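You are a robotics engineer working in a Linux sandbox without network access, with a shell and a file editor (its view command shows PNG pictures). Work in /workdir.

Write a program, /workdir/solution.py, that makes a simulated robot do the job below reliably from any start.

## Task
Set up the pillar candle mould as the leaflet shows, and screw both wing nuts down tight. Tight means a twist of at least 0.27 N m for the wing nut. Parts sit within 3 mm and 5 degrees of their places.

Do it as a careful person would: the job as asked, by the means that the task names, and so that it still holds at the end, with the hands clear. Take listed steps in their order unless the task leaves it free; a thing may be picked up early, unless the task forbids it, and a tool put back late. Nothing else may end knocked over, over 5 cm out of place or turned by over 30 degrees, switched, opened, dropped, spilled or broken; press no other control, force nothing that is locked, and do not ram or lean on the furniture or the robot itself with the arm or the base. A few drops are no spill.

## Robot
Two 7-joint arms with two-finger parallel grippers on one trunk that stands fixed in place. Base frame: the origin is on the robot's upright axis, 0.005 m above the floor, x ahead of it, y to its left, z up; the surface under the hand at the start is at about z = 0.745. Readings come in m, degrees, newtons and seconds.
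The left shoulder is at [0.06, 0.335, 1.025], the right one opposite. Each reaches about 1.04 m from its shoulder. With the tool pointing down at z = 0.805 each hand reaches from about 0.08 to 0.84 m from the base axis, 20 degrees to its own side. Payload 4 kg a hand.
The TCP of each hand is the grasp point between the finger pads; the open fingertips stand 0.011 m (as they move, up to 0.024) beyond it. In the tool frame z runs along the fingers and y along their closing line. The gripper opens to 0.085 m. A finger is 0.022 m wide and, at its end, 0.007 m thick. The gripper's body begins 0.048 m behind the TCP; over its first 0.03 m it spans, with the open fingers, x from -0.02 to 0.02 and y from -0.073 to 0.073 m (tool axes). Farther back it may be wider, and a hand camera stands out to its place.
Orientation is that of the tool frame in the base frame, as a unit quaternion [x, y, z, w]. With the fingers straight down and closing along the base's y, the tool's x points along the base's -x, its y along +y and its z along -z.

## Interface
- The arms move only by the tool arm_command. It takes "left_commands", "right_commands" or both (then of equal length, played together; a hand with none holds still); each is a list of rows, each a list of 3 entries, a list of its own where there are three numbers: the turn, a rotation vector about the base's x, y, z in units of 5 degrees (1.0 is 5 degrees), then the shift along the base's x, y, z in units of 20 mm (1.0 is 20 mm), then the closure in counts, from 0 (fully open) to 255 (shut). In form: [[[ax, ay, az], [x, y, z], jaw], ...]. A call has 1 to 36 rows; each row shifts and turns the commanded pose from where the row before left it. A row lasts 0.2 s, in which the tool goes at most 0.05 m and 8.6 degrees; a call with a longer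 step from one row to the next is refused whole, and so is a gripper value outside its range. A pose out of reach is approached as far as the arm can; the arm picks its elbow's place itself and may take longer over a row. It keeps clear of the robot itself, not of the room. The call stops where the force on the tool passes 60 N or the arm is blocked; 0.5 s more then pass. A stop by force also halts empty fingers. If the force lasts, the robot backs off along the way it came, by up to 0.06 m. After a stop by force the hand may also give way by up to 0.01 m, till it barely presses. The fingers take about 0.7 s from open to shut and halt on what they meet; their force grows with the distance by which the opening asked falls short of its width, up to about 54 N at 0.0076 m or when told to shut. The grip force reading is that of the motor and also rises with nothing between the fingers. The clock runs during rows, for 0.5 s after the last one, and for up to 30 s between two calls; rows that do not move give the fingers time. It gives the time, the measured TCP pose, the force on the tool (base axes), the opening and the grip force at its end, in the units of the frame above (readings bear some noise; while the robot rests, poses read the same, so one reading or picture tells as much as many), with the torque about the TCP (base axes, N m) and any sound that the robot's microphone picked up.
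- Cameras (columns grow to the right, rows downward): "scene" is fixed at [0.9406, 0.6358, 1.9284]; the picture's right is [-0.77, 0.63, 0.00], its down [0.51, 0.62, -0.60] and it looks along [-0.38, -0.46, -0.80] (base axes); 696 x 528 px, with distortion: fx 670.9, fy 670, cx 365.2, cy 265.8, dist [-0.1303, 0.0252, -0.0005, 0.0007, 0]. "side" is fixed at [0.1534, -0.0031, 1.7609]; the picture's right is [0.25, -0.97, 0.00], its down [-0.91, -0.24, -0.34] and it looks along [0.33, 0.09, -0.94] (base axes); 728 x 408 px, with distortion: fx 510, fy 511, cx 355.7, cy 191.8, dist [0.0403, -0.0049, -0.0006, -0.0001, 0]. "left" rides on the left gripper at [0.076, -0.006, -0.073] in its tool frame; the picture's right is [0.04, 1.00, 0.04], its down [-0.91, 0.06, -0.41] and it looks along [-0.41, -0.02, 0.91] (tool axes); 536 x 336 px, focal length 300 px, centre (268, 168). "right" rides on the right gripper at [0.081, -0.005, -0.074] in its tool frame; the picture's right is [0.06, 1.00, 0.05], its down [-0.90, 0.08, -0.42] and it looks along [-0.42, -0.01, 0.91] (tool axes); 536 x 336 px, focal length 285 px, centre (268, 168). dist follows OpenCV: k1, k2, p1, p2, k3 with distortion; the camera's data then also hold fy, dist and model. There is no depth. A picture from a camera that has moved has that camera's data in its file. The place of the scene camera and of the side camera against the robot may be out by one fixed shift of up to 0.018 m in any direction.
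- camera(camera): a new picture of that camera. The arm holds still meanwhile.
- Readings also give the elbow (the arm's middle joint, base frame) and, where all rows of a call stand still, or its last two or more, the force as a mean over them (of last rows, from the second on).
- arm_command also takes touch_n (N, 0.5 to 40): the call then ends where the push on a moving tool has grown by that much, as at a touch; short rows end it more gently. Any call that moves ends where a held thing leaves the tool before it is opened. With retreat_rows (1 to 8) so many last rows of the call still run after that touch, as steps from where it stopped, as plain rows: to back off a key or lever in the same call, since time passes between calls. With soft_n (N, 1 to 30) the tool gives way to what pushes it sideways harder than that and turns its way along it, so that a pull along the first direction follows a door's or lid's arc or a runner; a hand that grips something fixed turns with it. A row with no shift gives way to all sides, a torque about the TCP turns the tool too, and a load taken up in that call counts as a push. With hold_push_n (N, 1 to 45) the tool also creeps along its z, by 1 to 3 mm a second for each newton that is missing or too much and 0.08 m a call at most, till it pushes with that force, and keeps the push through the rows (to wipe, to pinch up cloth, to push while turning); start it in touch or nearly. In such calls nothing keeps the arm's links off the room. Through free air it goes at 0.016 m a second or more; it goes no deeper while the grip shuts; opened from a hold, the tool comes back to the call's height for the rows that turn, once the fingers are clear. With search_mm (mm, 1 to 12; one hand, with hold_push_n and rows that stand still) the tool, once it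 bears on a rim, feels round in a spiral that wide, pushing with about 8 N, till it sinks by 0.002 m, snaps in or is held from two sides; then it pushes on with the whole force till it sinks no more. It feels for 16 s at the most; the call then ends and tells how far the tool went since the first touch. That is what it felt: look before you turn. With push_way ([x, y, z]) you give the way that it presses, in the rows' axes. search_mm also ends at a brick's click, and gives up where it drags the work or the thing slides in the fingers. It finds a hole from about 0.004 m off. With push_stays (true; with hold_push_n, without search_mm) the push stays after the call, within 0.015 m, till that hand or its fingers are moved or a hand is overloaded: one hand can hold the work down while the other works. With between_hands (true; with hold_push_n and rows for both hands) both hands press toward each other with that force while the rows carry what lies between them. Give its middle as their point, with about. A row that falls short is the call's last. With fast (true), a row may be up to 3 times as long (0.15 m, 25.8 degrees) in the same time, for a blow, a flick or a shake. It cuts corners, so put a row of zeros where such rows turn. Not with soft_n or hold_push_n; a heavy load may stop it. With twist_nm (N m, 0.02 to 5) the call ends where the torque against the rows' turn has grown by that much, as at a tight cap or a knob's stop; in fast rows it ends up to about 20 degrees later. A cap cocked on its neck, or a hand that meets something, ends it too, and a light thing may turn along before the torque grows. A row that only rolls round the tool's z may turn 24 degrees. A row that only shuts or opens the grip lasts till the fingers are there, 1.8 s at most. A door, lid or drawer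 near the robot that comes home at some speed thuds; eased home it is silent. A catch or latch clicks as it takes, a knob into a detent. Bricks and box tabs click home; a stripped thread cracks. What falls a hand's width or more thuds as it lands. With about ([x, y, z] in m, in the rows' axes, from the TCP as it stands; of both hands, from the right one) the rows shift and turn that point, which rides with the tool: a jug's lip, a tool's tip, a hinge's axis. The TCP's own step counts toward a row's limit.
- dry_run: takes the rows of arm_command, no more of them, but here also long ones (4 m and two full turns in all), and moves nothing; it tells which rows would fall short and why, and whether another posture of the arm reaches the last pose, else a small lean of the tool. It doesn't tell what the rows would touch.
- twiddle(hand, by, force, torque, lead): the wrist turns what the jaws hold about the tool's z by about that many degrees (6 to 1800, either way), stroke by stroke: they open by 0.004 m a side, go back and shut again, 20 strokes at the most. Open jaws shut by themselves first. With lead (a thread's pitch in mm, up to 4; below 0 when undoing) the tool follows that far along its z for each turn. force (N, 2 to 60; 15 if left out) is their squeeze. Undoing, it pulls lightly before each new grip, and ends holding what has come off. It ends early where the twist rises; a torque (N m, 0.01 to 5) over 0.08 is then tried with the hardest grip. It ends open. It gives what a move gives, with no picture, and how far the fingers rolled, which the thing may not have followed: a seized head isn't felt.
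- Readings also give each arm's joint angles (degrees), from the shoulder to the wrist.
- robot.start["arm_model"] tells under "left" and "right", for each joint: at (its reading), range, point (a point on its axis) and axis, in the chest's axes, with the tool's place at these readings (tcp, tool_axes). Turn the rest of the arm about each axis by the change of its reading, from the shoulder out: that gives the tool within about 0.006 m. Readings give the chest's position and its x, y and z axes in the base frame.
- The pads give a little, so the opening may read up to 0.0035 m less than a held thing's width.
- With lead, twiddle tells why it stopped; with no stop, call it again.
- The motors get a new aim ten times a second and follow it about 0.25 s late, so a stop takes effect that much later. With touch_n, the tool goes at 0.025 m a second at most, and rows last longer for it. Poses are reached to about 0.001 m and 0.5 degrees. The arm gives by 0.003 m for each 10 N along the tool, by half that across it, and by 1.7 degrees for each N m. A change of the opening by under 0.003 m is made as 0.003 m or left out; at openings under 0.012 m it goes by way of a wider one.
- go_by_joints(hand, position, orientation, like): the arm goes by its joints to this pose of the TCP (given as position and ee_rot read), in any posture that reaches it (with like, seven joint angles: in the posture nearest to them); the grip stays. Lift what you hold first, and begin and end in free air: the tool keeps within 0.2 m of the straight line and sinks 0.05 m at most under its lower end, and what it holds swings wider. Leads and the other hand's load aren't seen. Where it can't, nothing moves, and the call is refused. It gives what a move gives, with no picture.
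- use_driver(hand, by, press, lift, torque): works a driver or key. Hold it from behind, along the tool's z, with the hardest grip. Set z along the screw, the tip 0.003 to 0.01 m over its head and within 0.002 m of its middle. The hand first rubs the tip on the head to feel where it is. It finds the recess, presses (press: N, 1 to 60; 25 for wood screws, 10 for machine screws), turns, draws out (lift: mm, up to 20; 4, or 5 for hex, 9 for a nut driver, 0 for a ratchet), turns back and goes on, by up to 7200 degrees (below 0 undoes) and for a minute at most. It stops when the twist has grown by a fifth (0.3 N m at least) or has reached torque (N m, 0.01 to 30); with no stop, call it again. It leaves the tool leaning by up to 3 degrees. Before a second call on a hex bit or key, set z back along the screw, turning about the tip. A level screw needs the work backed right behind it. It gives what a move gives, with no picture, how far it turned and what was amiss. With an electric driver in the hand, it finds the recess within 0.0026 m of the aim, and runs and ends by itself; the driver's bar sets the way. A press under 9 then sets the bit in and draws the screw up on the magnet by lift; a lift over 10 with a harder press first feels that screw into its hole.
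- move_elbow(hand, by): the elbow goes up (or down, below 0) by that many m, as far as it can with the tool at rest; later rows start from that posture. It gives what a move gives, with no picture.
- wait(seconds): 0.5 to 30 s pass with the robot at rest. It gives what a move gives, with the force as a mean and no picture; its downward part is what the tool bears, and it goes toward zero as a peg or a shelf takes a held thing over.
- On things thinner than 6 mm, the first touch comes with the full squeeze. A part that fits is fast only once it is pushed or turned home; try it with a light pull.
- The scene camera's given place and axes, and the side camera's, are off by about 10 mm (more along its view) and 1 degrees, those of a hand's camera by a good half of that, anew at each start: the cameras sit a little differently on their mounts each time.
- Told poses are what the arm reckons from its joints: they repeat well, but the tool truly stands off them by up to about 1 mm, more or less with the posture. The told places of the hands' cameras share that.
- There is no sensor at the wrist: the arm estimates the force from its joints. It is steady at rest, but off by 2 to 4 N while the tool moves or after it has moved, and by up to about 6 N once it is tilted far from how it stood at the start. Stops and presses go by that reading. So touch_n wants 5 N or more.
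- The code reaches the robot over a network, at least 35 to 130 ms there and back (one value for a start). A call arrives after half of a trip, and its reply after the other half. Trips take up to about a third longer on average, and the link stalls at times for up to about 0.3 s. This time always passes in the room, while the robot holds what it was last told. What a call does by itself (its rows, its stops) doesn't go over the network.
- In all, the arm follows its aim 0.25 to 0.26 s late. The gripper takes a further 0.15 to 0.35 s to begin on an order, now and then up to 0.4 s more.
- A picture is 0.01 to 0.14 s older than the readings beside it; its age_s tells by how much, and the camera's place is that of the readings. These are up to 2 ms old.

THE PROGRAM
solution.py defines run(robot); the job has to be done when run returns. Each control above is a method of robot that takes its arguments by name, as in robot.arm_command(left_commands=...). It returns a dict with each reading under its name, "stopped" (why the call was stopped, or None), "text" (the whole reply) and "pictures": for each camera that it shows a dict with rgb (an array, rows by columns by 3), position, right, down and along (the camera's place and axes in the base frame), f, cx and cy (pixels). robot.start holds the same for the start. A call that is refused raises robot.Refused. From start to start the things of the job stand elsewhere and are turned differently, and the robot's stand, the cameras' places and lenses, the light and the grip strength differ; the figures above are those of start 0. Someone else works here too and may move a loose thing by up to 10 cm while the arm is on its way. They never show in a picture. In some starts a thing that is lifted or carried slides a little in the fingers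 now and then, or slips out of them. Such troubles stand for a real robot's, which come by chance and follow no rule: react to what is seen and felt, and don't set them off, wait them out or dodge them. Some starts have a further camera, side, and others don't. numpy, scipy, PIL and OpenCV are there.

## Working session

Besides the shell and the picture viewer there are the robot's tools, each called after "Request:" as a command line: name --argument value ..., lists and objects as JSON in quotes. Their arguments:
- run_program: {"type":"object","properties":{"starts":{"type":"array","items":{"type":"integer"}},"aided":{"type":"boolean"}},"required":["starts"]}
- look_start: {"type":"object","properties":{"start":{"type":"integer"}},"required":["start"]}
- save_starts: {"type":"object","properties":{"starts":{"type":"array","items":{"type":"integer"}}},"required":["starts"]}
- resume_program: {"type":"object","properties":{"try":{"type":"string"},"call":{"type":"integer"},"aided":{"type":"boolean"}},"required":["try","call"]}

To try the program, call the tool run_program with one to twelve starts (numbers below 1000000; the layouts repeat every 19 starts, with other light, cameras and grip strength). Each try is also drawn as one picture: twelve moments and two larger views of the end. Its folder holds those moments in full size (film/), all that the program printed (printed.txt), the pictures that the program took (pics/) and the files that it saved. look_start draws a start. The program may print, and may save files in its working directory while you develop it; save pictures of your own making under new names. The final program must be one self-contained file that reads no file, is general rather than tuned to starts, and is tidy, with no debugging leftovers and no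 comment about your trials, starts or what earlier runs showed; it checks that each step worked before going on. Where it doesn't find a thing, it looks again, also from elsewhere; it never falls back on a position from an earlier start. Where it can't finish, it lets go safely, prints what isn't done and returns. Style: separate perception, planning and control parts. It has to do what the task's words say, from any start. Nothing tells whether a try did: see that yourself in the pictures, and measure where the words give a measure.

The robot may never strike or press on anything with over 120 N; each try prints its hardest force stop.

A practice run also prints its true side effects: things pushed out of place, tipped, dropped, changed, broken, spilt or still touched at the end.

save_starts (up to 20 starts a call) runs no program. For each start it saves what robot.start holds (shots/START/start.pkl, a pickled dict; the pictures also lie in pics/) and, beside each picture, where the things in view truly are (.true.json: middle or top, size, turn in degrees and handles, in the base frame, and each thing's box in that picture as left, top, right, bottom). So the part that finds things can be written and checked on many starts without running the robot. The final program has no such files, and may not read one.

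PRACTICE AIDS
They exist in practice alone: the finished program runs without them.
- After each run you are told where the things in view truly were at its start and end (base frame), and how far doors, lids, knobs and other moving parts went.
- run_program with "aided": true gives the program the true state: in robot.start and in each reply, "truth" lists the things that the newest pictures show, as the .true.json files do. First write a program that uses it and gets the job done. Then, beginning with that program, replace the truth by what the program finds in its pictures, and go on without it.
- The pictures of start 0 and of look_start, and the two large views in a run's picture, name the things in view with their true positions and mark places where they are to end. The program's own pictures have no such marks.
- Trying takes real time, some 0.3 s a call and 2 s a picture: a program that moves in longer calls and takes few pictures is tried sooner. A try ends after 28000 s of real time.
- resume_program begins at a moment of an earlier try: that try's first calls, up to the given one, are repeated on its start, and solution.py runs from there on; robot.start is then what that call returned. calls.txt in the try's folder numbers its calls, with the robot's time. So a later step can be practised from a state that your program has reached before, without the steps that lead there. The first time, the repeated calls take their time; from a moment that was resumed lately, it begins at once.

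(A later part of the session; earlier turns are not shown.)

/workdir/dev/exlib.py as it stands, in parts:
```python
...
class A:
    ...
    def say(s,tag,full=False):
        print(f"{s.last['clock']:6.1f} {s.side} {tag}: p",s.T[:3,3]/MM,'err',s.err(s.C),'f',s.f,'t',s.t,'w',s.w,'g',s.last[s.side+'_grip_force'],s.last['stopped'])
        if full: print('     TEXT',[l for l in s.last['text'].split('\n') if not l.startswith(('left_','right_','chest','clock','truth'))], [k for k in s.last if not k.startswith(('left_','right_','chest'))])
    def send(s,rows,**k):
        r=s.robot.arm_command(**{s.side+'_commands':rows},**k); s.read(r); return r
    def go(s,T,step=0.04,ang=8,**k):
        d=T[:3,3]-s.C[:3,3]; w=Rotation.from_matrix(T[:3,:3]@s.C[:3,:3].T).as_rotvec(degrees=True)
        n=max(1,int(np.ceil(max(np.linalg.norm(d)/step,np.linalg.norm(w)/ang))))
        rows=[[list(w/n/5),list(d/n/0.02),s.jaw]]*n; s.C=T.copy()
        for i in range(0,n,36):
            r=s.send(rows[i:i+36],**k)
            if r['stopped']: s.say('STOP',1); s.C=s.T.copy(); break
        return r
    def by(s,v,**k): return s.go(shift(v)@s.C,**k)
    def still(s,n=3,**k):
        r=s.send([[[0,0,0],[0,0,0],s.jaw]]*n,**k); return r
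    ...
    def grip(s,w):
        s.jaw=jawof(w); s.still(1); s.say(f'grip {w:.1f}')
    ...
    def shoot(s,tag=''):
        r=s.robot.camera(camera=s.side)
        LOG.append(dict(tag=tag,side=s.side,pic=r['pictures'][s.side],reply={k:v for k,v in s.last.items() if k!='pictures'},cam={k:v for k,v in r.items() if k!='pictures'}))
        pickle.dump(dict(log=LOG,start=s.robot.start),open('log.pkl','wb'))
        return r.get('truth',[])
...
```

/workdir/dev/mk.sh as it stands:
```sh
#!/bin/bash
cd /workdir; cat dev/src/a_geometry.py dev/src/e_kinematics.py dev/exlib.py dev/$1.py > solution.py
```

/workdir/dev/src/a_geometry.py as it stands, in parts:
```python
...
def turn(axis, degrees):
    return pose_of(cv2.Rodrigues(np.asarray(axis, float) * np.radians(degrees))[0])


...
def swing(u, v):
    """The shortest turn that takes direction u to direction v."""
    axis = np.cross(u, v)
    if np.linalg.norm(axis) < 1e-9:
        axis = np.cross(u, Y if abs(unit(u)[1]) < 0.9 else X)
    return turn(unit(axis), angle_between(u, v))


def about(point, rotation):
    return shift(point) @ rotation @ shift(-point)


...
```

Request:
resume_program --try "012_start20" --call 167 --aided true

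```text
start 20: the program ran to its end; ended at 363 s after 35 calls; force stops 0; side effects: the hand isn't clear of mould yoke; picture: runs/013_start20/film.png
truly, at the start (base frame, m): mould base middle [0.517, -0.042, 0.814], turned -172.0 degrees; wick pin middle [0.644, 0.299, 0.818], turned 12.0 degrees; mould half middle [0.42, 0.142, 0.81], turned 107.0 degrees; mould half middle [0.646, 0.2, 0.81], turned 118.0 degrees; clamp band middle [0.376, -0.263, 0.773], turned -147.0 degrees; top bar middle [0.575, -0.351, 0.775], turned -85.0 degrees; wing nut middle [0.502, -0.444, 0.768], turned 140.0 degrees; wing nut middle [0.441, -0.384, 0.768], turned -98.0 degrees; mould clamp board middle [0.49, -0.359, 0.76], turned -85.0 degrees; mould half board middle [0.551, 0.225, 0.756], turned -107.0 degrees; mould leaflet middle [0.782, -0.105, 0.883], turned -96.0 degrees
truly, at the end (base frame, m): mould base middle [0.516, -0.046, 0.814], turned -177.0 degrees; wick pin middle [0.516, -0.046, 0.816], turned 4.0 degrees; mould half middle [0.502, -0.047, 0.811], turned -177.0 degrees; mould half middle [0.53, -0.045, 0.811], turned 3.0 degrees; clamp band middle [0.516, -0.046, 0.817], turned -177.0 degrees; top bar middle [0.515, -0.046, 0.865], turned 4.0 degrees; wing nut middle [0.502, -0.444, 0.768], turned 140.0 degrees; wing nut middle [0.455, -0.049, 0.88], turned -171.0 degrees; mould half board middle [0.551, 0.225, 0.756], turned -107.0 degrees; mould leaflet middle [0.782, -0.105, 0.883], turned -96.0 degrees; mould clamp board middle [0.49, -0.359, 0.76], turned -85.0 degrees
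    1.    -2.8    0.32  -0.91 179.83] f [-2.9 -3.3 -0.1] t [ 0.26 -0.19  0.05] w 0.0376 g 38.9 None
    [('mould base', [0.515, -0.04, 0.814], -173.0, 0), ('wing nut', [0.455, -0.048, 0.882], -7.0, 0)]
 340.0 right grip 33.0: p [454.7 -48.3 898.4] err [-0.4   0.8  -3.7  -0.41 -0.06  0.25] f [-3.   1.1 -1. ] t [-0.15 -0.25 -0.1 ] w 0.0376 g 44.6 None
 343.3 right turned: p [455.2 -48.3 898.1] err [   0.1     0.8    -4.     -0.07    0.9  -179.91] f [-2.6 -0.4  0.9] t [ 0.09 -0.01  0.  ] w 0.0376 g 44.2 None
    [('mould base', [0.515, -0.041, 0.814], -172.0, 0), ('wing nut', [0.455, -0.049, 0.881], 173.0, 0)]
 347.8 right grip 33.0: p [455.5 -48.6 897.5] err [ 0.4   0.5  -4.6  -0.24  0.09  0.41] f [-0.4  1.9 -0.7] t [-0.24 -0.16 -0.04] w 0.0376 g 45.1 None
 351.1 right turned: p [454.3 -47.5 897.4] err [  -0.8     1.6    -4.7     0.18    0.88 -179.84] f [-3.  -1.2 -0.9] t [ 0.11 -0.11 -0.01] w 0.0376 g 44.4 None
    [('mould base', [0.515, -0.04, 0.814], -173.0, 0), ('wing nut', [0.455, -0.047, 0.881], -8.0, 0)]
 355.7 right grip 33.0: p [454.5 -48.2 897.5] err [-0.6   0.9  -4.6  -0.09 -0.08  0.16] f [-2.4  0.8  2. ] t [-0.01 -0.08 -0.05] w 0.0376 g 44.6 None
 359.0 right turned: p [455.7 -50.1 897.3] err [   0.6    -1.     -4.8    -0.47    0.84 -163.77] f [-2.6 -0.5  0.5] t [-0.25 -0.95 -0.32] w 0.0376 g 44.5 stopped in row 8 (right hand): the torque grew by the amount asked; the commanded pose is now the measured one
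     TEXT ["right joints allow a turn about the tool's z of: [110.0, -340.0]", 'stops so far: 1, the hardest at 84 N', 'stopped in row 8 (right hand): the torque grew by the amount asked; the commanded pose is now the measured one'] ['stopped', 'text', 'clock', "right joints allow a turn about the tool's z of", 'stops so far', 'stopped in row 8 (right hand)', 'truth', 'pictures']
    [('mould base', [0.516, -0.047, 0.814], -177.0, 0), ('wing nut', [0.456, -0.051, 0.88], -171.0, 0)]
 360.2 right rest: p [455.  -48.7 897.1] err [  -0.1     0.4    -5.     -0.44    1.3  -163.45] f [ 1.3 -1.1  0.3] t [ 0.05  0.05 -0.27] w 0.0376 g 44.2 None
 361.4 right grip 46.0: p [455.  -48.6 897.1] err [  -0.1     0.5    -5.     -0.44    1.3  -163.45] f [0.8 0.3 0.7] t [-0.08 -0.04 -0.16] w 0.0464 g 0.0 None
 362.5 right open: p [454.9 -48.7 897.1] err [  -0.2     0.4    -5.     -0.44    1.3  -163.45] f [0.7 0.5 0.7] t [-0.09 -0.05 -0.15] w 0.0464 g 0.1 None
    [('mould base', [0.516, -0.046, 0.814], -177.0, 0), ('wing nut', [0.455, -0.049, 0.88], -171.0, 0)]
```

```bash
cd /workdir && cat runs/013_start20/printed.txt | cut -c1-330
```

```text
 305.8 right grip 33.0: p [455.  -48.6 901.6] err [-0.1   0.5  -0.5  -0.33 -0.14  0.16] f [0.5 0.5 0.6] t [-0.08  0.    0.04] w 0.0376 g 39.3 None
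 309.5 right turned: p [454.7 -48.5 901.3] err [  -0.4     0.6    -0.8    -0.21    0.78 -179.84] f [-1.6 -0.1  1.3] t [-0.25 -0.27  0.  ] w 0.0376 g 39.2 None
    [('mould base', [0.515, -0.04, 0.814], -173.0, 0), ('wing nut', [0.455, -0.048, 0.884], 173.0, 0)]
 314.4 right grip 33.0: p [455.  -48.7 900.8] err [-0.1   0.4  -1.3  -0.5  -0.13  0.25] f [1.4 2.2 0.5] t [-0.46 -0.07 -0.03] w 0.0376 g 43.9 None
 317.1 right turned: p [454.6 -46.8 900.3] err [  -0.5     2.3    -1.8    -0.08    0.9  -179.59] f [-1.9 -1.  -1.9] t [ 0.06 -0.15 -0.02] w 0.0376 g 43.5 None
    [('mould base', [0.515, -0.04, 0.814], -173.0, 0), ('wing nut', [0.455, -0.047, 0.883], -7.0, 0)]
 323.4 right grip 33.0: p [454.8 -48.4 900.5] err [-0.3   0.7  -1.6  -0.41 -0.06  0.09] f [-2.6  1.4  3.5] t [-0.2  -0.24 -0.04] w 0.0376 g 38.5 None
 326.7 right turned: p [455.3 -48.  900.2] err [   0.2     1.1    -1.9     0.08    1.27 -179.83] f [-0.9  0.6  0.2] t [ 0.03 -0.05 -0.15] w 0.0376 g 38.7 None
    [('mould base', [0.515, -0.041, 0.814], -172.0, 0), ('wing nut', [0.455, -0.049, 0.882], 173.0, 0)]
 331.5 right grip 33.0: p [455.2 -49.1 899.2] err [ 0.1  -0.   -2.9  -0.5  -0.13  0.25] f [ 1.8  1.3 -0.9] t [-0.07 -0.01 -0.12] w 0.0376 g 39.0 None
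 334.8 right turned: p [454.4 -48.1 899.3] err [ -0.7    1.    -2.8    0.32  -0.91 179.83] f [-2.9 -3.3 -0.1] t [ 0.26 -0.19  0.05] w 0.0376 g 38.9 None
    [('mould base', [0.515, -0.04, 0.814], -173.0, 0), ('wing nut', [0.455, -0.048, 0.882], -7.0, 0)]
 340.0 right grip 33.0: p [454.7 -48.3 898.4] err [-0.4   0.8  -3.7  -0.41 -0.06  0.25] f [-3.   1.1 -1. ] t [-0.15 -0.25 -0.1 ] w 0.0376 g 44.6 None
 343.3 right turned: p [455.2 -48.3 898.1] err [   0.1     0.8    -4.     -0.07    0.9  -179.91] f [-2.6 -0.4  0.9] t [ 0.09 -0.01  0.  ] w 0.0376 g 44.2 None
    [('mould base', [0.515, -0.041, 0.814], -172.0, 0), ('wing nut', [0.455, -0.049, 0.881], 173.0, 0)]
 347.8 right grip 33.0: p [455.5 -48.6 897.5] err [ 0.4   0.5  -4.6  -0.24  0.09  0.41] f [-0.4  1.9 -0.7] t [-0.24 -0.16 -0.04] w 0.0376 g 45.1 None
 351.1 right turned: p [454.3 -47.5 897.4] err [  -0.8     1.6    -4.7     0.18    0.88 -179.84] f [-3.  -1.2 -0.9] t [ 0.11 -0.11 -0.01] w 0.0376 g 44.4 None
    [('mould base', [0.515, -0.04, 0.814], -173.0, 0), ('wing nut', [0.455, -0.047, 0.881], -8.0, 0)]
 355.7 right grip 33.0: p [454.5 -48.2 897.5] err [-0.6   0.9  -4.6  -0.09 -0.08  0.16] f [-2.4  0.8  2. ] t [-0.01 -0.08 -0.05] w 0.0376 g 44.6 None
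 359.0 right turned: p [455.7 -50.1 897.3] err [   0.6    -1.     -4.8    -0.47    0.84 -163.77] f [-2.6 -0.5  0.5] t [-0.25 -0.95 -0.32] w 0.0376 g 44.5 stopped in row 8 (right hand): the torque grew by the amount asked; the commanded pose is now the measured one
     TEXT ["right joints allow a turn about the tool's z of: [110.0, -340.0]", 'stops so far: 1, the hardest at 84 N', 'stopped in row 8 (right hand): the torque grew by the amount asked; the commanded pose is now the measured one'] ['stopped', 'text', 'clock', "right joints allow a turn about the tool's z of", 'stops so far', '
    [('mould base', [0.516, -0.047, 0.814], -177.0, 0), ('wing nut', [0.456, -0.051, 0.88], -171.0, 0)]
 360.2 right rest: p [455.  -48.7 897.1] err [  -0.1     0.4    -5.     -0.44    1.3  -163.45] f [ 1.3 -1.1  0.3] t [ 0.05  0.05 -0.27] w 0.0376 g 44.2 None
 361.4 right grip 46.0: p [455.  -48.6 897.1] err [  -0.1     0.5    -5.     -0.44    1.3  -163.45] f [0.8 0.3 0.7] t [-0.08 -0.04 -0.16] w 0.0464 g 0.0 None
 362.5 right open: p [454.9 -48.7 897.1] err [  -0.2     0.4    -5.     -0.44    1.3  -163.45] f [0.7 0.5 0.7] t [-0.09 -0.05 -0.15] w 0.0464 g 0.1 None
    [('mould base', [0.516, -0.046, 0.814], -177.0, 0), ('wing nut', [0.455, -0.049, 0.88], -171.0, 0)]
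```

```bash
cd /workdir && tail -1 runs/013_start20/calls.txt; cat > dev/ex4.py <<'EOF'
def run(robot):
    R=A(robot,'right')
    def tell():
        T=R.shoot(); print('   ',[(t['name'],t['centre'],t['yaw'],t['tilt']) for t in T if t['name'] in('mould base','wing nut') and t['centre'][1]>-0.2])
    R.go(about(R.C[:3,3]+R.C[:3,2]*0.015,swing(R.C[:3,2],-Z))@R.C); R.say('level')
    R.grip(0); R.still(); R.say('shut'); R.still(8,hold_push_n=25,push_stays=True); R.say('push',1); tell()
    for i in range(14):
        r=R.send([[[0,0,-0.4],[0,0,0],R.jaw]]*3+[[[0,0,0],[0,0,0],R.jaw]]*2,hold_push_n=25,push_stays=True); R.say('turned',bool(r['stopped'] or r.get('heard'))); tell()
    R.still(); R.say('rest'); R.grip(46); R.still(); R.say('open'); tell()
EOF
dev/mk.sh ex4
```

```text
202 362.6 s camera
```

Request:
resume_program --try "013_start20" --call 202 --aided true

```text
start 20: the program ran to its end; ended at 395 s after 38 calls; force stops 0; side effects: the hand isn't clear of mould yoke; picture: runs/014_start20/film.png
truly, at the start (base frame, m): mould base middle [0.517, -0.042, 0.814], turned -172.0 degrees; wick pin middle [0.644, 0.299, 0.818], turned 12.0 degrees; mould half middle [0.42, 0.142, 0.81], turned 107.0 degrees; mould half middle [0.646, 0.2, 0.81], turned 118.0 degrees; clamp band middle [0.376, -0.263, 0.773], turned -147.0 degrees; top bar middle [0.575, -0.351, 0.775], turned -85.0 degrees; wing nut middle [0.502, -0.444, 0.768], turned 140.0 degrees; wing nut middle [0.441, -0.384, 0.768], turned -98.0 degrees; mould clamp board middle [0.49, -0.359, 0.76], turned -85.0 degrees; mould half board middle [0.551, 0.225, 0.756], turned -107.0 degrees; mould leaflet middle [0.782, -0.105, 0.883], turned -96.0 degrees
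truly, at the end (base frame, m): mould base middle [0.498, -0.093, 0.814], turned 132.0 degrees; wick pin middle [0.498, -0.093, 0.816], turned -47.0 degrees; mould half middle [0.49, -0.083, 0.811], turned 132.0 degrees; mould half middle [0.508, -0.103, 0.811], turned -48.0 degrees; clamp band middle [0.499, -0.093, 0.817], turned 132.0 degrees; top bar middle [0.498, -0.093, 0.865], turned -48.0 degrees; wing nut middle [0.502, -0.444, 0.768], turned 140.0 degrees; wing nut middle [0.458, -0.048, 0.88], turned 109.0 degrees; mould half board middle [0.551, 0.225, 0.756], turned -107.0 degrees; mould leaflet middle [0.782, -0.105, 0.883], turned -96.0 degrees; mould clamp board middle [0.49, -0.359, 0.76], turned -85.0 degrees
41.08] f [-5.5  2.2 26.1] t [-0.46 -0.88  0.69] w 0.0376 g 72.5 None
    [('mould base', [0.516, -0.06, 0.814], 169.0, 0), ('wing nut', [0.457, -0.048, 0.88], 150.0, 0)]
 381.1 right turned: p [457.9 -47.5 894.4] err [  2.97   1.28  -2.8    0.76  -0.02 -47.39] f [-0.7  2.3 23.5] t [-0.52 -0.86  0.44] w 0.0376 g 72.7 None
    [('mould base', [0.516, -0.065, 0.814], 163.0, 0), ('wing nut', [0.458, -0.048, 0.88], 144.0, 0)]
 382.7 right turned: p [457.4 -47.5 894.1] err [  2.47   1.28  -3.1    0.67   0.06 -53.08] f [-0.5  0.1 27.7] t [0.48 0.49 0.17] w 0.0376 g 72.9 None
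    [('mould base', [0.514, -0.07, 0.814], 159.0, 0), ('wing nut', [0.457, -0.048, 0.88], 139.0, 0)]
 384.3 right turned: p [457.6 -47.3 893.9] err [  2.67   1.48  -3.3    0.77  -0.02 -58.89] f [-3.   1.  25.4] t [-0.43 -0.87  0.14] w 0.0376 g 72.3 None
    [('mould base', [0.512, -0.074, 0.814], 154.0, 0), ('wing nut', [0.457, -0.048, 0.88], 133.0, 0)]
 385.9 right turned: p [457.8 -47.3 893.8] err [  2.87   1.48  -3.4    0.7   -0.11 -65.05] f [ 0.4  0.1 24.8] t [0.52 0.12 0.31] w 0.0376 g 72.6 None
    [('mould base', [0.509, -0.079, 0.814], 149.0, 0), ('wing nut', [0.457, -0.048, 0.88], 127.0, 0)]
 387.5 right turned: p [457.6 -47.3 893.7] err [  2.67   1.48  -3.5    0.7   -0.12 -71.36] f [ 0.3  0.9 26.2] t [-0.44 -0.09 -0.24] w 0.0376 g 72.5 None
    [('mould base', [0.505, -0.084, 0.814], 143.0, 0), ('wing nut', [0.457, -0.048, 0.88], 121.0, 0)]
 389.1 right turned: p [458.  -47.3 893.7] err [  3.07   1.48  -3.5    0.44  -0.05 -76.76] f [-1.7  1.8 26.7] t [-0.35 -0.5   0.34] w 0.0376 g 72.7 None
    [('mould base', [0.503, -0.088, 0.814], 138.0, 0), ('wing nut', [0.458, -0.048, 0.88], 116.0, 0)]
 390.7 right turned: p [457.8 -47.5 893.6] err [  2.87   1.28  -3.6    0.45  -0.05 -83.17] f [ 1.6  1.6 22.5] t [0.32 0.01 0.6 ] w 0.0376 g 73.3 None
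    [('mould base', [0.498, -0.093, 0.814], 132.0, 0), ('wing nut', [0.457, -0.048, 0.88], 110.0, 0)]
 391.9 right rest: p [457.7 -47.5 893.5] err [  2.77   1.28  -3.7    0.54  -0.13 -83.75] f [ 1.   1.  22.3] t [0.48 0.01 0.54] w 0.0376 g 72.8 None
 393.9 right grip 46.0: p [457.6 -47.6 893.5] err [  2.67   1.18  -3.7    0.45  -0.05 -83.62] f [ 0.1 -0.8  0. ] t [ 0.12 -0.1   0.04] w 0.0461 g 0.1 None
 395.1 right open: p [457.7 -47.6 893.5] err [  2.77   1.18  -3.7    0.55  -0.13 -83.62] f [ 0.1 -0.7 -0.1] t [ 0.1  -0.1   0.05] w 0.0461 g 0.1 None
    [('mould base', [0.498, -0.093, 0.814], 132.0, 0), ('wing nut', [0.458, -0.048, 0.88], 109.0, 0)]
```

```bash
cd /workdir && cat runs/014_start20/printed.txt | cut -c1-330
```

```text
 363.4 right level: p [454.7 -48.5 897.1] err [-0.23  0.28 -0.1  -0.06 -0.25  0.  ] f [0.2 0.3 1.4] t [-0.07 -0.13 -0.14] w 0.0464 g 0.1 None
 364.8 right grip 0.0: p [454.6 -48.6 897.5] err [-0.33  0.18  0.3  -0.05 -0.41 -0.09] f [1.  0.3 1.5] t [ 0.02  0.29 -0.13] w 0.0376 g 72.9 None
 365.9 right shut: p [454.8 -48.5 897.5] err [-0.13  0.28  0.3   0.03 -0.32  0.  ] f [ 1.4  1.8 -0.1] t [-0.21  0.45 -0.08] w 0.0376 g 72.6 None
 368.0 right push: p [455.1 -48.5 897.2] err [ 0.17  0.28 -0.    0.25 -0.06  0.  ] f [-5.  -2.9 22.4] t [ 0.09 -0.13 -0.28] w 0.0376 g 72.6 None
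     TEXT ["right joints allow a turn about the tool's z of: [110.0, -340.0]", 'stops so far: 1, the hardest at 84 N'] ['stopped', 'text', 'clock', "right joints allow a turn about the tool's z of", 'stops so far', 'truth', 'pictures']
    [('mould base', [0.516, -0.046, 0.814], -177.0, 0), ('wing nut', [0.456, -0.049, 0.88], -171.0, 0)]
 369.8 right turned: p [455.4 -48.3 896.9] err [ 0.47  0.48 -0.3   0.48  0.04 -5.52] f [-6.4 -1.2 23.4] t [-0.02 -0.65 -0.09] w 0.0376 g 72.4 None
    [('mould base', [0.516, -0.046, 0.814], -177.0, 0), ('wing nut', [0.456, -0.049, 0.88], -176.0, 0)]
 371.5 right turned: p [455.4 -48.1 896.6] err [  0.47   0.68  -0.6    0.4    0.11 -11.44] f [-7.5 -0.4 23.1] t [-0.12 -0.9   0.04] w 0.0376 g 72.9 None
    [('mould base', [0.516, -0.046, 0.814], -177.0, 0), ('wing nut', [0.456, -0.049, 0.88], 178.0, 0)]
 373.1 right turned: p [455.6 -47.9 896.2] err [  0.67   0.88  -1.     0.22   0.26 -17.2 ] f [-8.1  1.2 28.9] t [-0.61 -0.02  0.47] w 0.0376 g 72.7 None
    [('mould base', [0.516, -0.046, 0.814], -178.0, 0), ('wing nut', [0.456, -0.049, 0.88], 173.0, 0)]
 374.7 right turned: p [456.  -47.3 895.9] err [  1.07   1.48  -1.3    0.33   0.03 -22.98] f [-1.2 -0.5 26.2] t [-0.12  0.74  0.49] w 0.0376 g 72.6 None
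    [('mould base', [0.516, -0.047, 0.814], -179.0, 0), ('wing nut', [0.456, -0.048, 0.88], 167.0, 0)]
 376.3 right turned: p [456.5 -46.9 895.5] err [  1.57   1.88  -1.7    0.4    0.12 -29.19] f [-5.8  3.2 24.1] t [-0.61 -0.9   0.4 ] w 0.0376 g 72.6 None
    [('mould base', [0.517, -0.051, 0.814], 177.0, 0), ('wing nut', [0.456, -0.048, 0.88], 162.0, 0)]
 377.9 right turned: p [457.2 -47.1 895.1] err [  2.27   1.68  -2.1    0.57   0.13 -35.23] f [-3.2  2.  25.2] t [-0.44 -0.84  0.42] w 0.0376 g 72.9 None
    [('mould base', [0.517, -0.055, 0.814], 173.0, 0), ('wing nut', [0.457, -0.048, 0.88], 156.0, 0)]
 379.5 right turned: p [457.4 -47.2 894.7] err [  2.47   1.58  -2.5    0.66   0.05 -41.08] f [-5.5  2.2 26.1] t [-0.46 -0.88  0.69] w 0.0376 g 72.5 None
    [('mould base', [0.516, -0.06, 0.814], 169.0, 0), ('wing nut', [0.457, -0.048, 0.88], 150.0, 0)]
 381.1 right turned: p [457.9 -47.5 894.4] err [  2.97   1.28  -2.8    0.76  -0.02 -47.39] f [-0.7  2.3 23.5] t [-0.52 -0.86  0.44] w 0.0376 g 72.7 None
    [('mould base', [0.516, -0.065, 0.814], 163.0, 0), ('wing nut', [0.458, -0.048, 0.88], 144.0, 0)]
 382.7 right turned: p [457.4 -47.5 894.1] err [  2.47   1.28  -3.1    0.67   0.06 -53.08] f [-0.5  0.1 27.7] t [0.48 0.49 0.17] w 0.0376 g 72.9 None
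    [('mould base', [0.514, -0.07, 0.814], 159.0, 0), ('wing nut', [0.457, -0.048, 0.88], 139.0, 0)]
 384.3 right turned: p [457.6 -47.3 893.9] err [  2.67   1.48  -3.3    0.77  -0.02 -58.89] f [-3.   1.  25.4] t [-0.43 -0.87  0.14] w 0.0376 g 72.3 None
    [('mould base', [0.512, -0.074, 0.814], 154.0, 0), ('wing nut', [0.457, -0.048, 0.88], 133.0, 0)]
 385.9 right turned: p [457.8 -47.3 893.8] err [  2.87   1.48  -3.4    0.7   -0.11 -65.05] f [ 0.4  0.1 24.8] t [0.52 0.12 0.31] w 0.0376 g 72.6 None
    [('mould base', [0.509, -0.079, 0.814], 149.0, 0), ('wing nut', [0.457, -0.048, 0.88], 127.0, 0)]
 387.5 right turned: p [457.6 -47.3 893.7] err [  2.67   1.48  -3.5    0.7   -0.12 -71.36] f [ 0.3  0.9 26.2] t [-0.44 -0.09 -0.24] w 0.0376 g 72.5 None
    [('mould base', [0.505, -0.084, 0.814], 143.0, 0), ('wing nut', [0.457, -0.048, 0.88], 121.0, 0)]
 389.1 right turned: p [458.  -47.3 893.7] err [  3.07   1.48  -3.5    0.44  -0.05 -76.76] f [-1.7  1.8 26.7] t [-0.35 -0.5   0.34] w 0.0376 g 72.7 None
    [('mould base', [0.503, -0.088, 0.814], 138.0, 0), ('wing nut', [0.458, -0.048, 0.88], 116.0, 0)]
 390.7 right turned: p [457.8 -47.5 893.6] err [  2.87   1.28  -3.6    0.45  -0.05 -83.17] f [ 1.6  1.6 22.5] t [0.32 0.01 0.6 ] w 0.0376 g 73.3 None
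    [('mould base', [0.498, -0.093, 0.814], 132.0, 0), ('wing nut', [0.457, -0.048, 0.88], 110.0, 0)]
 391.9 right rest: p [457.7 -47.5 893.5] err [  2.77   1.28  -3.7    0.54  -0.13 -83.75] f [ 1.   1.  22.3] t [0.48 0.01 0.54] w 0.0376 g 72.8 None
 393.9 right grip 46.0: p [457.6 -47.6 893.5] err [  2.67   1.18  -3.7    0.45  -0.05 -83.62] f [ 0.1 -0.8  0. ] t [ 0.12 -0.1   0.04] w 0.0461 g 0.1 None
 395.1 right open: p [457.7 -47.6 893.5] err [  2.77   1.18  -3.7    0.55  -0.13 -83.62] f [ 0.1 -0.7 -0.1] t [ 0.1  -0.1   0.05] w 0.0461 g 0.1 None
    [('mould base', [0.498, -0.093, 0.814], 132.0, 0), ('wing nut', [0.458, -0.048, 0.88], 109.0, 0)]
```

```bash
cd /workdir && tail -10 runs/013_start20/calls.txt; cat > dev/ex4.py <<'EOF'
def run(robot):
    R=A(robot,'right')
    def tell():
        T=R.shoot(); print('   ',[(t['name'],t['centre'],t['yaw'],t['tilt']) for t in T if t['name'] in('mould base','wing nut') and t['centre'][1]>-0.2])
    R.go(about(R.C[:3,3]+R.C[:3,2]*0.015,swing(R.C[:3,2],-Z))@R.C); R.say('level'); print(R.q)
    R.grip(0); R.still(); R.say('shut')
    for i in range(10):
        R.by(-Z*0.0015); R.say('push')
        if R.f[2]>28: break
    tell()
    for i in range(12):
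        r=R.send([[[0,0,-1],[0,0,0],R.jaw]]*4,twist_nm=0.2); R.say('turned',bool(r['stopped'] or r.get('heard'))); print(R.q); tell()
        if r['stopped']: break
    R.still(); R.say('rest')
    for i in range(7):
        r=R.send([[[0,0,-0.4],[0,0,0],R.jaw]]*2); R.say('step',bool(r['stopped'] or r.get('heard'))); tell()
    R.still(); R.say('rest'); R.grip(46); R.still(); R.say('open'); tell()
EOF
dev/mk.sh ex4
```

```text
193 351.1 s arm_command
194 351.2 s camera
195 354.5 s arm_command
196 355.7 s arm_command
197 359.0 s arm_command
198 359.1 s camera
199 360.2 s arm_command
200 361.4 s arm_command
201 362.5 s arm_command
202 362.6 s camera
```

Request:
resume_program --try "013_start20" --call 195 --aided true

```text
start 20: the program ran to its end; ended at 389 s after 50 calls; force stops 0; side effects: the hand isn't clear of mould yoke; picture: runs/015_start20/film.png
truly, at the start (base frame, m): mould base middle [0.517, -0.042, 0.814], turned -172.0 degrees; wick pin middle [0.644, 0.299, 0.818], turned 12.0 degrees; mould half middle [0.42, 0.142, 0.81], turned 107.0 degrees; mould half middle [0.646, 0.2, 0.81], turned 118.0 degrees; clamp band middle [0.376, -0.263, 0.773], turned -147.0 degrees; top bar middle [0.575, -0.351, 0.775], turned -85.0 degrees; wing nut middle [0.502, -0.444, 0.768], turned 140.0 degrees; wing nut middle [0.441, -0.384, 0.768], turned -98.0 degrees; mould clamp board middle [0.49, -0.359, 0.76], turned -85.0 degrees; mould half board middle [0.551, 0.225, 0.756], turned -107.0 degrees; mould leaflet middle [0.782, -0.105, 0.883], turned -96.0 degrees
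truly, at the end (base frame, m): mould base middle [0.514, -0.054, 0.814], turned 172.0 degrees; wick pin middle [0.514, -0.054, 0.816], turned -7.0 degrees; mould half middle [0.501, -0.052, 0.811], turned 172.0 degrees; mould half middle [0.528, -0.056, 0.811], turned -8.0 degrees; clamp band middle [0.515, -0.054, 0.817], turned 172.0 degrees; top bar middle [0.514, -0.054, 0.865], turned -7.0 degrees; wing nut middle [0.502, -0.444, 0.768], turned 140.0 degrees; wing nut middle [0.454, -0.046, 0.88], turned 170.0 degrees; mould half board middle [0.551, 0.225, 0.756], turned -107.0 degrees; mould leaflet middle [0.782, -0.105, 0.883], turned -96.0 degrees; mould clamp board middle [0.49, -0.359, 0.76], turned -85.0 degrees
 rest: p [453.8 -45.5 896.3] err [  -1.37    3.11   13.8     0.12    0.11 -154.8 ] f [-0.8 -0.2 -0.4] t [ 0.28 -0.48 -0.04] w 0.0376 g 72.3 None
 379.4 right step: p [454.5 -44.6 896.3] err [  -0.67    4.01   13.8     0.12    0.11 -158.65] f [-2.4  0.8  1.5] t [-0.03 -0.83  0.15] w 0.0376 g 72.8 None
    [('mould base', [0.515, -0.039, 0.814], -174.0, 0), ('wing nut', [0.455, -0.046, 0.88], -166.0, 0)]
 380.5 right step: p [454.2 -45.2 896.4] err [  -0.97    3.41   13.9     0.14    0.34 -162.64] f [2.3 2.3 0. ] t [0.01 0.66 0.17] w 0.0376 g 72.4 None
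    [('mould base', [0.515, -0.041, 0.814], -175.0, 0), ('wing nut', [0.455, -0.046, 0.88], -170.0, 0)]
 381.5 right step: p [454.2 -44.6 896.3] err [  -0.97    4.01   13.8     0.01    0.24 -166.62] f [-1.8  2.4 -0.3] t [-0.2  -0.33  0.08] w 0.0376 g 73.1 None
    [('mould base', [0.515, -0.043, 0.814], -177.0, 0), ('wing nut', [0.454, -0.046, 0.88], -174.0, 0)]
 382.5 right step: p [454.7 -45.1 896.1] err [  -0.47    3.51   13.6    -0.11    0.13 -170.35] f [-1.9  4.   2.1] t [-0.44 -0.39  0.22] w 0.0376 g 72.0 None
    [('mould base', [0.515, -0.046, 0.814], -179.0, 0), ('wing nut', [0.455, -0.046, 0.88], -178.0, 0)]
 383.5 right step: p [454.4 -45.4 896.1] err [  -0.77    3.21   13.6     0.27    0.48 -174.49] f [ 2.4  2.2 -1.3] t [ 0.17  0.53 -0.01] w 0.0376 g 72.6 None
    [('mould base', [0.515, -0.049, 0.814], 178.0, 0), ('wing nut', [0.455, -0.047, 0.88], 178.0, 0)]
 384.5 right step: p [454.3 -45.3 896.1] err [  -0.87    3.31   13.6     0.01    0.25 -178.46] f [0.6 1.1 2.6] t [-0.07  0.26  0.2 ] w 0.0376 g 72.5 None
    [('mould base', [0.515, -0.052, 0.814], 175.0, 0), ('wing nut', [0.454, -0.047, 0.88], 174.0, 0)]
 385.5 right step: p [454.6 -45.2 896.1] err [ -0.57   3.41  13.6   -0.01  -0.25 177.73] f [0.2 1.8 1.3] t [-0.44 -0.04  0.25] w 0.0376 g 72.5 None
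    [('mould base', [0.514, -0.054, 0.814], 173.0, 0), ('wing nut', [0.455, -0.046, 0.88], 170.0, 0)]
 386.7 right rest: p [454.3 -44.9 896.1] err [ -0.87   3.71  13.6   -0.01  -0.25 177.48] f [-2.8  1.4  2.5] t [-0.51 -1.16 -0.05] w 0.0376 g 72.3 None
 387.9 right grip 46.0: p [454.4 -45.6 896. ] err [ -0.77   3.01  13.5    0.1   -0.38 177.48] f [1.  1.3 0.6] t [-0.28 -0.06 -0.04] w 0.0461 g 0.1 None
 389.0 right open: p [454.4 -45.5 896. ] err [ -0.77   3.11  13.5   -0.01  -0.25 177.48] f [1.  1.3 0.6] t [-0.28 -0.06 -0.03] w 0.0461 g 0.0 None
    [('mould base', [0.514, -0.054, 0.814], 172.0, 0), ('wing nut', [0.454, -0.046, 0.88], 170.0, 0)]
```

```bash
cd /workdir && cat runs/015_start20/printed.txt | cut -c1-270
```

```text
 355.3 right level: p [455.6 -48.8 897.6] err [ 0.43 -0.19  0.1  -0.25 -0.07 -0.32] f [-0.3  0.7 -1.2] t [ 0.   -0.15  0.04] w 0.0464 g 0.1 None
[  3.1  45.7 -57.9  90.   41.1  68.   13.8]
 356.9 right grip 0.0: p [454.4 -48.3 896.7] err [-0.77  0.31 -0.8  -0.4   0.1  -0.16] f [-3.6  1.5  0.7] t [-0.16 -0.26  0.07] w 0.0376 g 73.0 None
 358.1 right shut: p [454.4 -48.3 896.7] err [-0.77  0.31 -0.8  -0.4   0.1  -0.16] f [-3.5  1.6  0.6] t [-0.17 -0.24  0.07] w 0.0376 g 72.8 None
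 358.9 right push: p [454.4 -48.3 896.7] err [-0.77  0.31  0.7  -0.4   0.1  -0.16] f [-3.9  1.1  2.4] t [-0.17 -0.24  0.07] w 0.0376 g 72.7 None
 359.6 right push: p [454.4 -48.3 896.7] err [-0.77  0.31  2.2  -0.4   0.1  -0.16] f [-4.5  0.4  6. ] t [-0.19 -0.18  0.07] w 0.0376 g 73.2 None
 360.3 right push: p [454.4 -48.3 896.7] err [-0.77  0.31  3.7  -0.4   0.1  -0.16] f [-4.9 -0.1  8. ] t [-0.18 -0.17  0.07] w 0.0376 g 73.2 None
 361.1 right push: p [454.4 -48.3 896.7] err [-0.77  0.31  5.2  -0.4   0.1  -0.16] f [-5.4 -1.  11.9] t [-0.18 -0.11  0.07] w 0.0376 g 72.6 None
 361.8 right push: p [454.4 -48.3 896.7] err [-0.77  0.31  6.7  -0.4   0.1  -0.16] f [-5.7 -1.2 13.8] t [-0.2  -0.09  0.06] w 0.0376 g 72.7 None
 362.6 right push: p [454.4 -48.3 896.7] err [-0.77  0.31  8.2  -0.4   0.1  -0.16] f [-6.4 -2.1 17.7] t [-0.21 -0.05  0.08] w 0.0376 g 72.4 None
 363.3 right push: p [454.4 -48.3 896.7] err [-0.77  0.31  9.7  -0.24  0.09 -0.16] f [-6.7 -2.5 19.4] t [-0.2  -0.04  0.06] w 0.0376 g 72.7 None
 364.1 right push: p [454.4 -48.3 896.7] err [-0.77  0.31 11.2  -0.24  0.09 -0.16] f [-7.3 -3.5 23.5] t [-0.2   0.01  0.08] w 0.0376 g 72.5 None
 364.8 right push: p [454.4 -48.3 896.6] err [-0.77  0.31 12.6  -0.24  0.09 -0.16] f [-7.5 -3.8 25.3] t [-0.21  0.04  0.06] w 0.0376 g 72.8 None
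 365.6 right push: p [454.4 -48.3 896.6] err [-0.77  0.31 14.1  -0.24  0.09 -0.16] f [-8.2 -4.7 29.2] t [-0.22  0.07  0.07] w 0.0376 g 72.9 None
    [('mould base', [0.515, -0.04, 0.814], -173.0, 0), ('wing nut', [0.455, -0.047, 0.881], -8.0, 0)]
 367.0 right turned: p [453.9 -48.5 896.6] err [ -1.27   0.11  14.1   -0.15   0.17 -20.33] f [-7.8 -5.4 29.1] t [-0.12  0.12  0.02] w 0.0376 g 72.1 None
[  5.3  43.3 -52.4  90.2  36.7  65.4  -2.8]
    [('mould base', [0.515, -0.04, 0.814], -173.0, 0), ('wing nut', [0.455, -0.047, 0.881], -28.0, 0)]
 368.4 right turned: p [453.5 -48.1 896.5] err [ -1.67   0.51  14.    -0.24   0.1  -39.98] f [-8.2 -6.2 29.1] t [-0.09  0.17 -0.07] w 0.0376 g 72.7 None
[  7.1  41.5 -48.2  90.4  33.4  63.6 -20. ]
    [('mould base', [0.515, -0.04, 0.814], -173.0, 0), ('wing nut', [0.455, -0.047, 0.88], -48.0, 0)]
 370.2 right turned: p [453.2 -47.6 896.3] err [ -1.97   1.01  13.8    0.    -0.   -60.2 ] f [-8.8 -4.5 28.1] t [-0.31  0.12  0.06] w 0.0376 g 72.4 None
[  9.9  39.4 -42.5  90.6  29.1  61.6 -36.8]
    [('mould base', [0.515, -0.04, 0.814], -173.0, 0), ('wing nut', [0.455, -0.047, 0.88], -68.0, 0)]
 371.6 right turned: p [453.1 -46.8 896.3] err [ -2.07   1.81  13.8    0.    -0.   -80.08] f [-9.  -3.6 28.2] t [-0.11  0.03 -0.03] w 0.0376 g 72.5 None
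[ 12.5  37.9 -37.7  90.8  25.6  60.2 -53.9]
    [('mould base', [0.515, -0.04, 0.814], -173.0, 0), ('wing nut', [0.455, -0.047, 0.88], -88.0, 0)]
 373.0 right turned: p [453.2 -46.3 896.2] err [  -1.97    2.31   13.7     0.     -0.   -100.07] f [-10.3  -3.   27.9] t [-0.32 -0.11  0.02] w 0.0376 g 72.5 None
[ 15.9  36.4 -31.8  90.9  21.4  58.9 -70.4]
    [('mould base', [0.515, -0.04, 0.814], -173.0, 0), ('wing nut', [0.455, -0.047, 0.88], -108.0, 0)]
 374.4 right turned: p [453.2 -46.1 896.3] err [  -1.97    2.51   13.8     0.1     0.09 -120.24] f [-6.7 -1.5 27. ] t [-0.23  0.11 -0.02] w 0.0376 g 73.1 None
[ 18.6  35.4 -27.3  90.9  18.2  58.1 -87.9]
    [('mould base', [0.515, -0.04, 0.814], -173.0, 0), ('wing nut', [0.455, -0.047, 0.88], -128.0, 0)]
 375.8 right turned: p [453.6 -45.7 896.3] err [  -1.57    2.91   13.8     0.1    -0.11 -139.82] f [-7.1 -0.4 25.4] t [-0.51  0.16  0.  ] w 0.0376 g 72.5 None
[  22.1   34.3  -21.4   91.    14.2   57.4 -104.2]
    [('mould base', [0.515, -0.04, 0.814], -173.0, 0), ('wing nut', [0.455, -0.047, 0.88], -147.0, 0)]
 377.3 right turned: p [453.8 -45.7 896.3] err [  -1.37    2.91   13.8     0.22   -0.01 -154.96] f [1.1 1.9 0.3] t [-0.24  0.41  0.1 ] w 0.0376 g 72.8 stopped in row 4 (right hand): the torque grew by the amount asked; the commanded pose is now the measured one
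     TEXT ["right joints allow a turn about the tool's z of: [120.0, -340.0]", 'stops so far: 1, the hardest at 84 N', 'stopped in row 4 (right hand): the torque grew by the amount asked; the commanded pose is now the measured one'] ['stopped', 'text', 'clock', "right j
[  25.    33.6  -16.8   91.2   11.1   56.8 -116.5]
    [('mould base', [0.515, -0.04, 0.814], -173.0, 0), ('wing nut', [0.455, -0.047, 0.88], -162.0, 0)]
 378.5 right rest: p [453.8 -45.5 896.3] err [  -1.37    3.11   13.8     0.12    0.11 -154.8 ] f [-0.8 -0.2 -0.4] t [ 0.28 -0.48 -0.04] w 0.0376 g 72.3 None
 379.4 right step: p [454.5 -44.6 896.3] err [  -0.67    4.01   13.8     0.12    0.11 -158.65] f [-2.4  0.8  1.5] t [-0.03 -0.83  0.15] w 0.0376 g 72.8 None
    [('mould base', [0.515, -0.039, 0.814], -174.0, 0), ('wing nut', [0.455, -0.046, 0.88], -166.0, 0)]
 380.5 right step: p [454.2 -45.2 896.4] err [  -0.97    3.41   13.9     0.14    0.34 -162.64] f [2.3 2.3 0. ] t [0.01 0.66 0.17] w 0.0376 g 72.4 None
    [('mould base', [0.515, -0.041, 0.814], -175.0, 0), ('wing nut', [0.455, -0.046, 0.88], -170.0, 0)]
 381.5 right step: p [454.2 -44.6 896.3] err [  -0.97    4.01   13.8     0.01    0.24 -166.62] f [-1.8  2.4 -0.3] t [-0.2  -0.33  0.08] w 0.0376 g 73.1 None
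    [('mould base', [0.515, -0.043, 0.814], -177.0, 0), ('wing nut', [0.454, -0.046, 0.88], -174.0, 0)]
 382.5 right step: p [454.7 -45.1 896.1] err [  -0.47    3.51   13.6    -0.11    0.13 -170.35] f [-1.9  4.   2.1] t [-0.44 -0.39  0.22] w 0.0376 g 72.0 None
    [('mould base', [0.515, -0.046, 0.814], -179.0, 0), ('wing nut', [0.455, -0.046, 0.88], -178.0, 0)]
 383.5 right step: p [454.4 -45.4 896.1] err [  -0.77    3.21   13.6     0.27    0.48 -174.49] f [ 2.4  2.2 -1.3] t [ 0.17  0.53 -0.01] w 0.0376 g 72.6 None
    [('mould base', [0.515, -0.049, 0.814], 178.0, 0), ('wing nut', [0.455, -0.047, 0.88], 178.0, 0)]
 384.5 right step: p [454.3 -45.3 896.1] err [  -0.87    3.31   13.6     0.01    0.25 -178.46] f [0.6 1.1 2.6] t [-0.07  0.26  0.2 ] w 0.0376 g 72.5 None
    [('mould base', [0.515, -0.052, 0.814], 175.0, 0), ('wing nut', [0.454, -0.047, 0.88], 174.0, 0)]
 385.5 right step: p [454.6 -45.2 896.1] err [ -0.57   3.41  13.6   -0.01  -0.25 177.73] f [0.2 1.8 1.3] t [-0.44 -0.04  0.25] w 0.0376 g 72.5 None
    [('mould base', [0.514, -0.054, 0.814], 173.0, 0), ('wing nut', [0.455, -0.046, 0.88], 170.0, 0)]
 386.7 right rest: p [454.3 -44.9 896.1] err [ -0.87   3.71  13.6   -0.01  -0.25 177.48] f [-2.8  1.4  2.5] t [-0.51 -1.16 -0.05] w 0.0376 g 72.3 None
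 387.9 right grip 46.0: p [454.4 -45.6 896. ] err [ -0.77   3.01  13.5    0.1   -0.38 177.48] f [1.  1.3 0.6] t [-0.28 -0.06 -0.04] w 0.0461 g 0.1 None
 389.0 right open: p [454.4 -45.5 896. ] err [ -0.77   3.11  13.5   -0.01  -0.25 177.48] f [1.  1.3 0.6] t [-0.28 -0.06 -0.03] w 0.0461 g 0.0 None
    [('mould base', [0.514, -0.054, 0.814], 172.0, 0), ('wing nut', [0.454, -0.046, 0.88], 170.0, 0)]
```

```bash
cd /workdir && grep -n "378.5" runs/015_start20/calls.txt; cat > dev/ex4.py <<'EOF'
def run(robot):
    R=A(robot,'right')
    def tell():
        T=R.shoot(); print('   ',[(t['name'],t['centre'],t['yaw'],t['tilt']) for t in T if t['name'] in('mould base','wing nut') and t['centre'][1]>-0.2])
    def push():
        R.grip(0); R.say('shut'); R.by(-Z*0.017,step=0.003); R.say('push'); tell()
    R.grip(46); R.send([[[0,0,4.5],[0,0,0],R.jaw]]*8); R.C=about(R.C[:3,3],turn(Z,180))@R.C
    push()
    for i in range(8):
        r=R.send([[[0,0,-0.4],[0,0,0],R.jaw]]*2); R.say('step',bool(r['stopped'] or r.get('heard'))); tell()
    R.still(10); R.say('rest'); R.by(Z*0.017,step=0.003); R.say('eased'); R.grip(46); R.still(); R.say('open'); tell()
    robot.wait(seconds=20); tell()
    push()
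    for i in range(10):
        r=R.send([[[0,0,0.4],[0,0,0],R.jaw]]*2); R.say('undo',bool(r['stopped'] or r.get('heard'))); tell()
    for tw in (0.2,0.4,0.4):
        r=R.send([[[0,0,-0.4],[0,0,0],R.jaw]]*25,twist_nm=tw); R.say('tw',bool(r['stopped'] or r.get('heard'))); tell()
        if r['stopped']: R.C=R.T.copy(); R.grip(46); push()
        else: break
EOF
dev/mk.sh ex4
```

```text
227:227 378.5 s arm_command
```

Request:
resume_program --try "015_start20" --call 227 --aided true

```text
start 20: the program ran to its end; ended at 460 s after 70 calls; force stops 0; side effects: mould nut is still touched; picture: runs/016_start20/film.png
truly, at the start (base frame, m): mould base middle [0.517, -0.042, 0.814], turned -172.0 degrees; wick pin middle [0.644, 0.299, 0.818], turned 12.0 degrees; mould half middle [0.42, 0.142, 0.81], turned 107.0 degrees; mould half middle [0.646, 0.2, 0.81], turned 118.0 degrees; clamp band middle [0.376, -0.263, 0.773], turned -147.0 degrees; top bar middle [0.575, -0.351, 0.775], turned -85.0 degrees; wing nut middle [0.502, -0.444, 0.768], turned 140.0 degrees; wing nut middle [0.441, -0.384, 0.768], turned -98.0 degrees; mould clamp board middle [0.49, -0.359, 0.76], turned -85.0 degrees; mould half board middle [0.551, 0.225, 0.756], turned -107.0 degrees; mould leaflet middle [0.782, -0.105, 0.883], turned -96.0 degrees
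truly, at the end (base frame, m): mould base middle [0.515, -0.034, 0.814], turned -173.0 degrees; wick pin middle [0.515, -0.033, 0.816], turned 7.0 degrees; mould half middle [0.502, -0.035, 0.811], turned -173.0 degrees; mould half middle [0.529, -0.032, 0.811], turned 7.0 degrees; clamp band middle [0.516, -0.033, 0.817], turned -173.0 degrees; top bar middle [0.515, -0.033, 0.865], turned 7.0 degrees; wing nut middle [0.502, -0.444, 0.768], turned 140.0 degrees; wing nut middle [0.455, -0.041, 0.88], turned 165.0 degrees; mould half board middle [0.551, 0.225, 0.756], turned -107.0 degrees; mould leaflet middle [0.782, -0.105, 0.883], turned -96.0 degrees; mould clamp board middle [0.49, -0.359, 0.76], turned -85.0 degrees
e hardest at 84 N', 'stopped in row 3 (right hand): the torque grew by the amount asked; the commanded pose is now the measured one'] ['stopped', 'text', 'clock', "right joints allow a turn about the tool's z of", 'stops so far', 'stopped in row 3 (right hand)', 'truth', 'pictures']
    [('mould base', [0.515, -0.036, 0.814], -172.0, 0), ('wing nut', [0.455, -0.044, 0.88], -175.0, 0)]
 447.3 right grip 46.0: p [454.5 -43.1 894.7] err [-0.3   1.1  -0.2  -0.01  0.16  0.16] f [ 0.9 -0.3 -1.6] t [ 0.11 -0.09 -0.02] w 0.0461 g 0.1 None
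 449.1 right grip 0.0: p [453.4 -43.  894.8] err [-1.4   1.2  -0.1  -0.09  0.24  0.16] f [-2.7 -0.4  1.1] t [ 0.1  -0.99  0.01] w 0.0376 g 72.8 None
 449.1 right shut: p [453.4 -43.  894.8] err [-1.4   1.2  -0.1  -0.09  0.24  0.16] f [-2.7 -0.4  1.1] t [ 0.1  -0.99  0.01] w 0.0376 g 72.8 None
 450.9 right push: p [453.7 -42.5 894.6] err [-1.1   1.7  16.7   0.15  0.33  0.73] f [-4.6 -4.7 33.7] t [-0.05  0.52  0.46] w 0.0376 g 72.6 None
    [('mould base', [0.514, -0.034, 0.814], -172.0, 0), ('wing nut', [0.454, -0.042, 0.88], -175.0, 0)]
 455.5 right tw: p [454.9 -41.4 894.3] err [  0.1    2.8   16.4    0.31  -0.36 -20.88] f [-1.2 -1.5  1.8] t [0.39 0.13 0.17] w 0.0376 g 72.4 stopped in row 12 (right hand): the torque grew by the amount asked; the commanded pose is now the measured one
     TEXT ["right joints allow a turn about the tool's z of: [260.0, -190.0]", 'stops so far: 1, the hardest at 84 N', 'stopped in row 12 (right hand): the torque grew by the amount asked; the commanded pose is now the measured one'] ['stopped', 'text', 'clock', "right joints allow a turn about the tool's z of", 'stops so far', 'stopped in row 12 (right hand)', 'truth', 'pictures']
    [('mould base', [0.515, -0.035, 0.814], -173.0, 0), ('wing nut', [0.455, -0.041, 0.88], 165.0, 0)]
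 456.7 right grip 46.0: p [455.1 -40.2 894.3] err [0.2 1.2 0.  0.  0.  0. ] f [-1.   0.  -0.7] t [-0.01 -0.34 -0.02] w 0.0461 g 0.1 None
 458.5 right grip 0.0: p [454.8 -39.9 894.4] err [-0.1   1.5   0.1   0.   -0.   -0.09] f [ 1.3  2.3 -0.5] t [ 0.15  0.32 -0.1 ] w 0.0376 g 70.1 None
 458.5 right shut: p [454.8 -39.9 894.4] err [-0.1   1.5   0.1   0.   -0.   -0.09] f [ 1.3  2.3 -0.5] t [ 0.15  0.32 -0.1 ] w 0.0376 g 70.1 None
 460.3 right push: p [455.  -39.8 894.2] err [ 0.1   1.6  16.9   0.3  -0.21  0.  ] f [-4.3 -5.1 32.6] t [-0.02  0.47  0.17] w 0.0376 g 70.7 None
    [('mould base', [0.515, -0.034, 0.814], -173.0, 0), ('wing nut', [0.455, -0.041, 0.88], 165.0, 0)]
```

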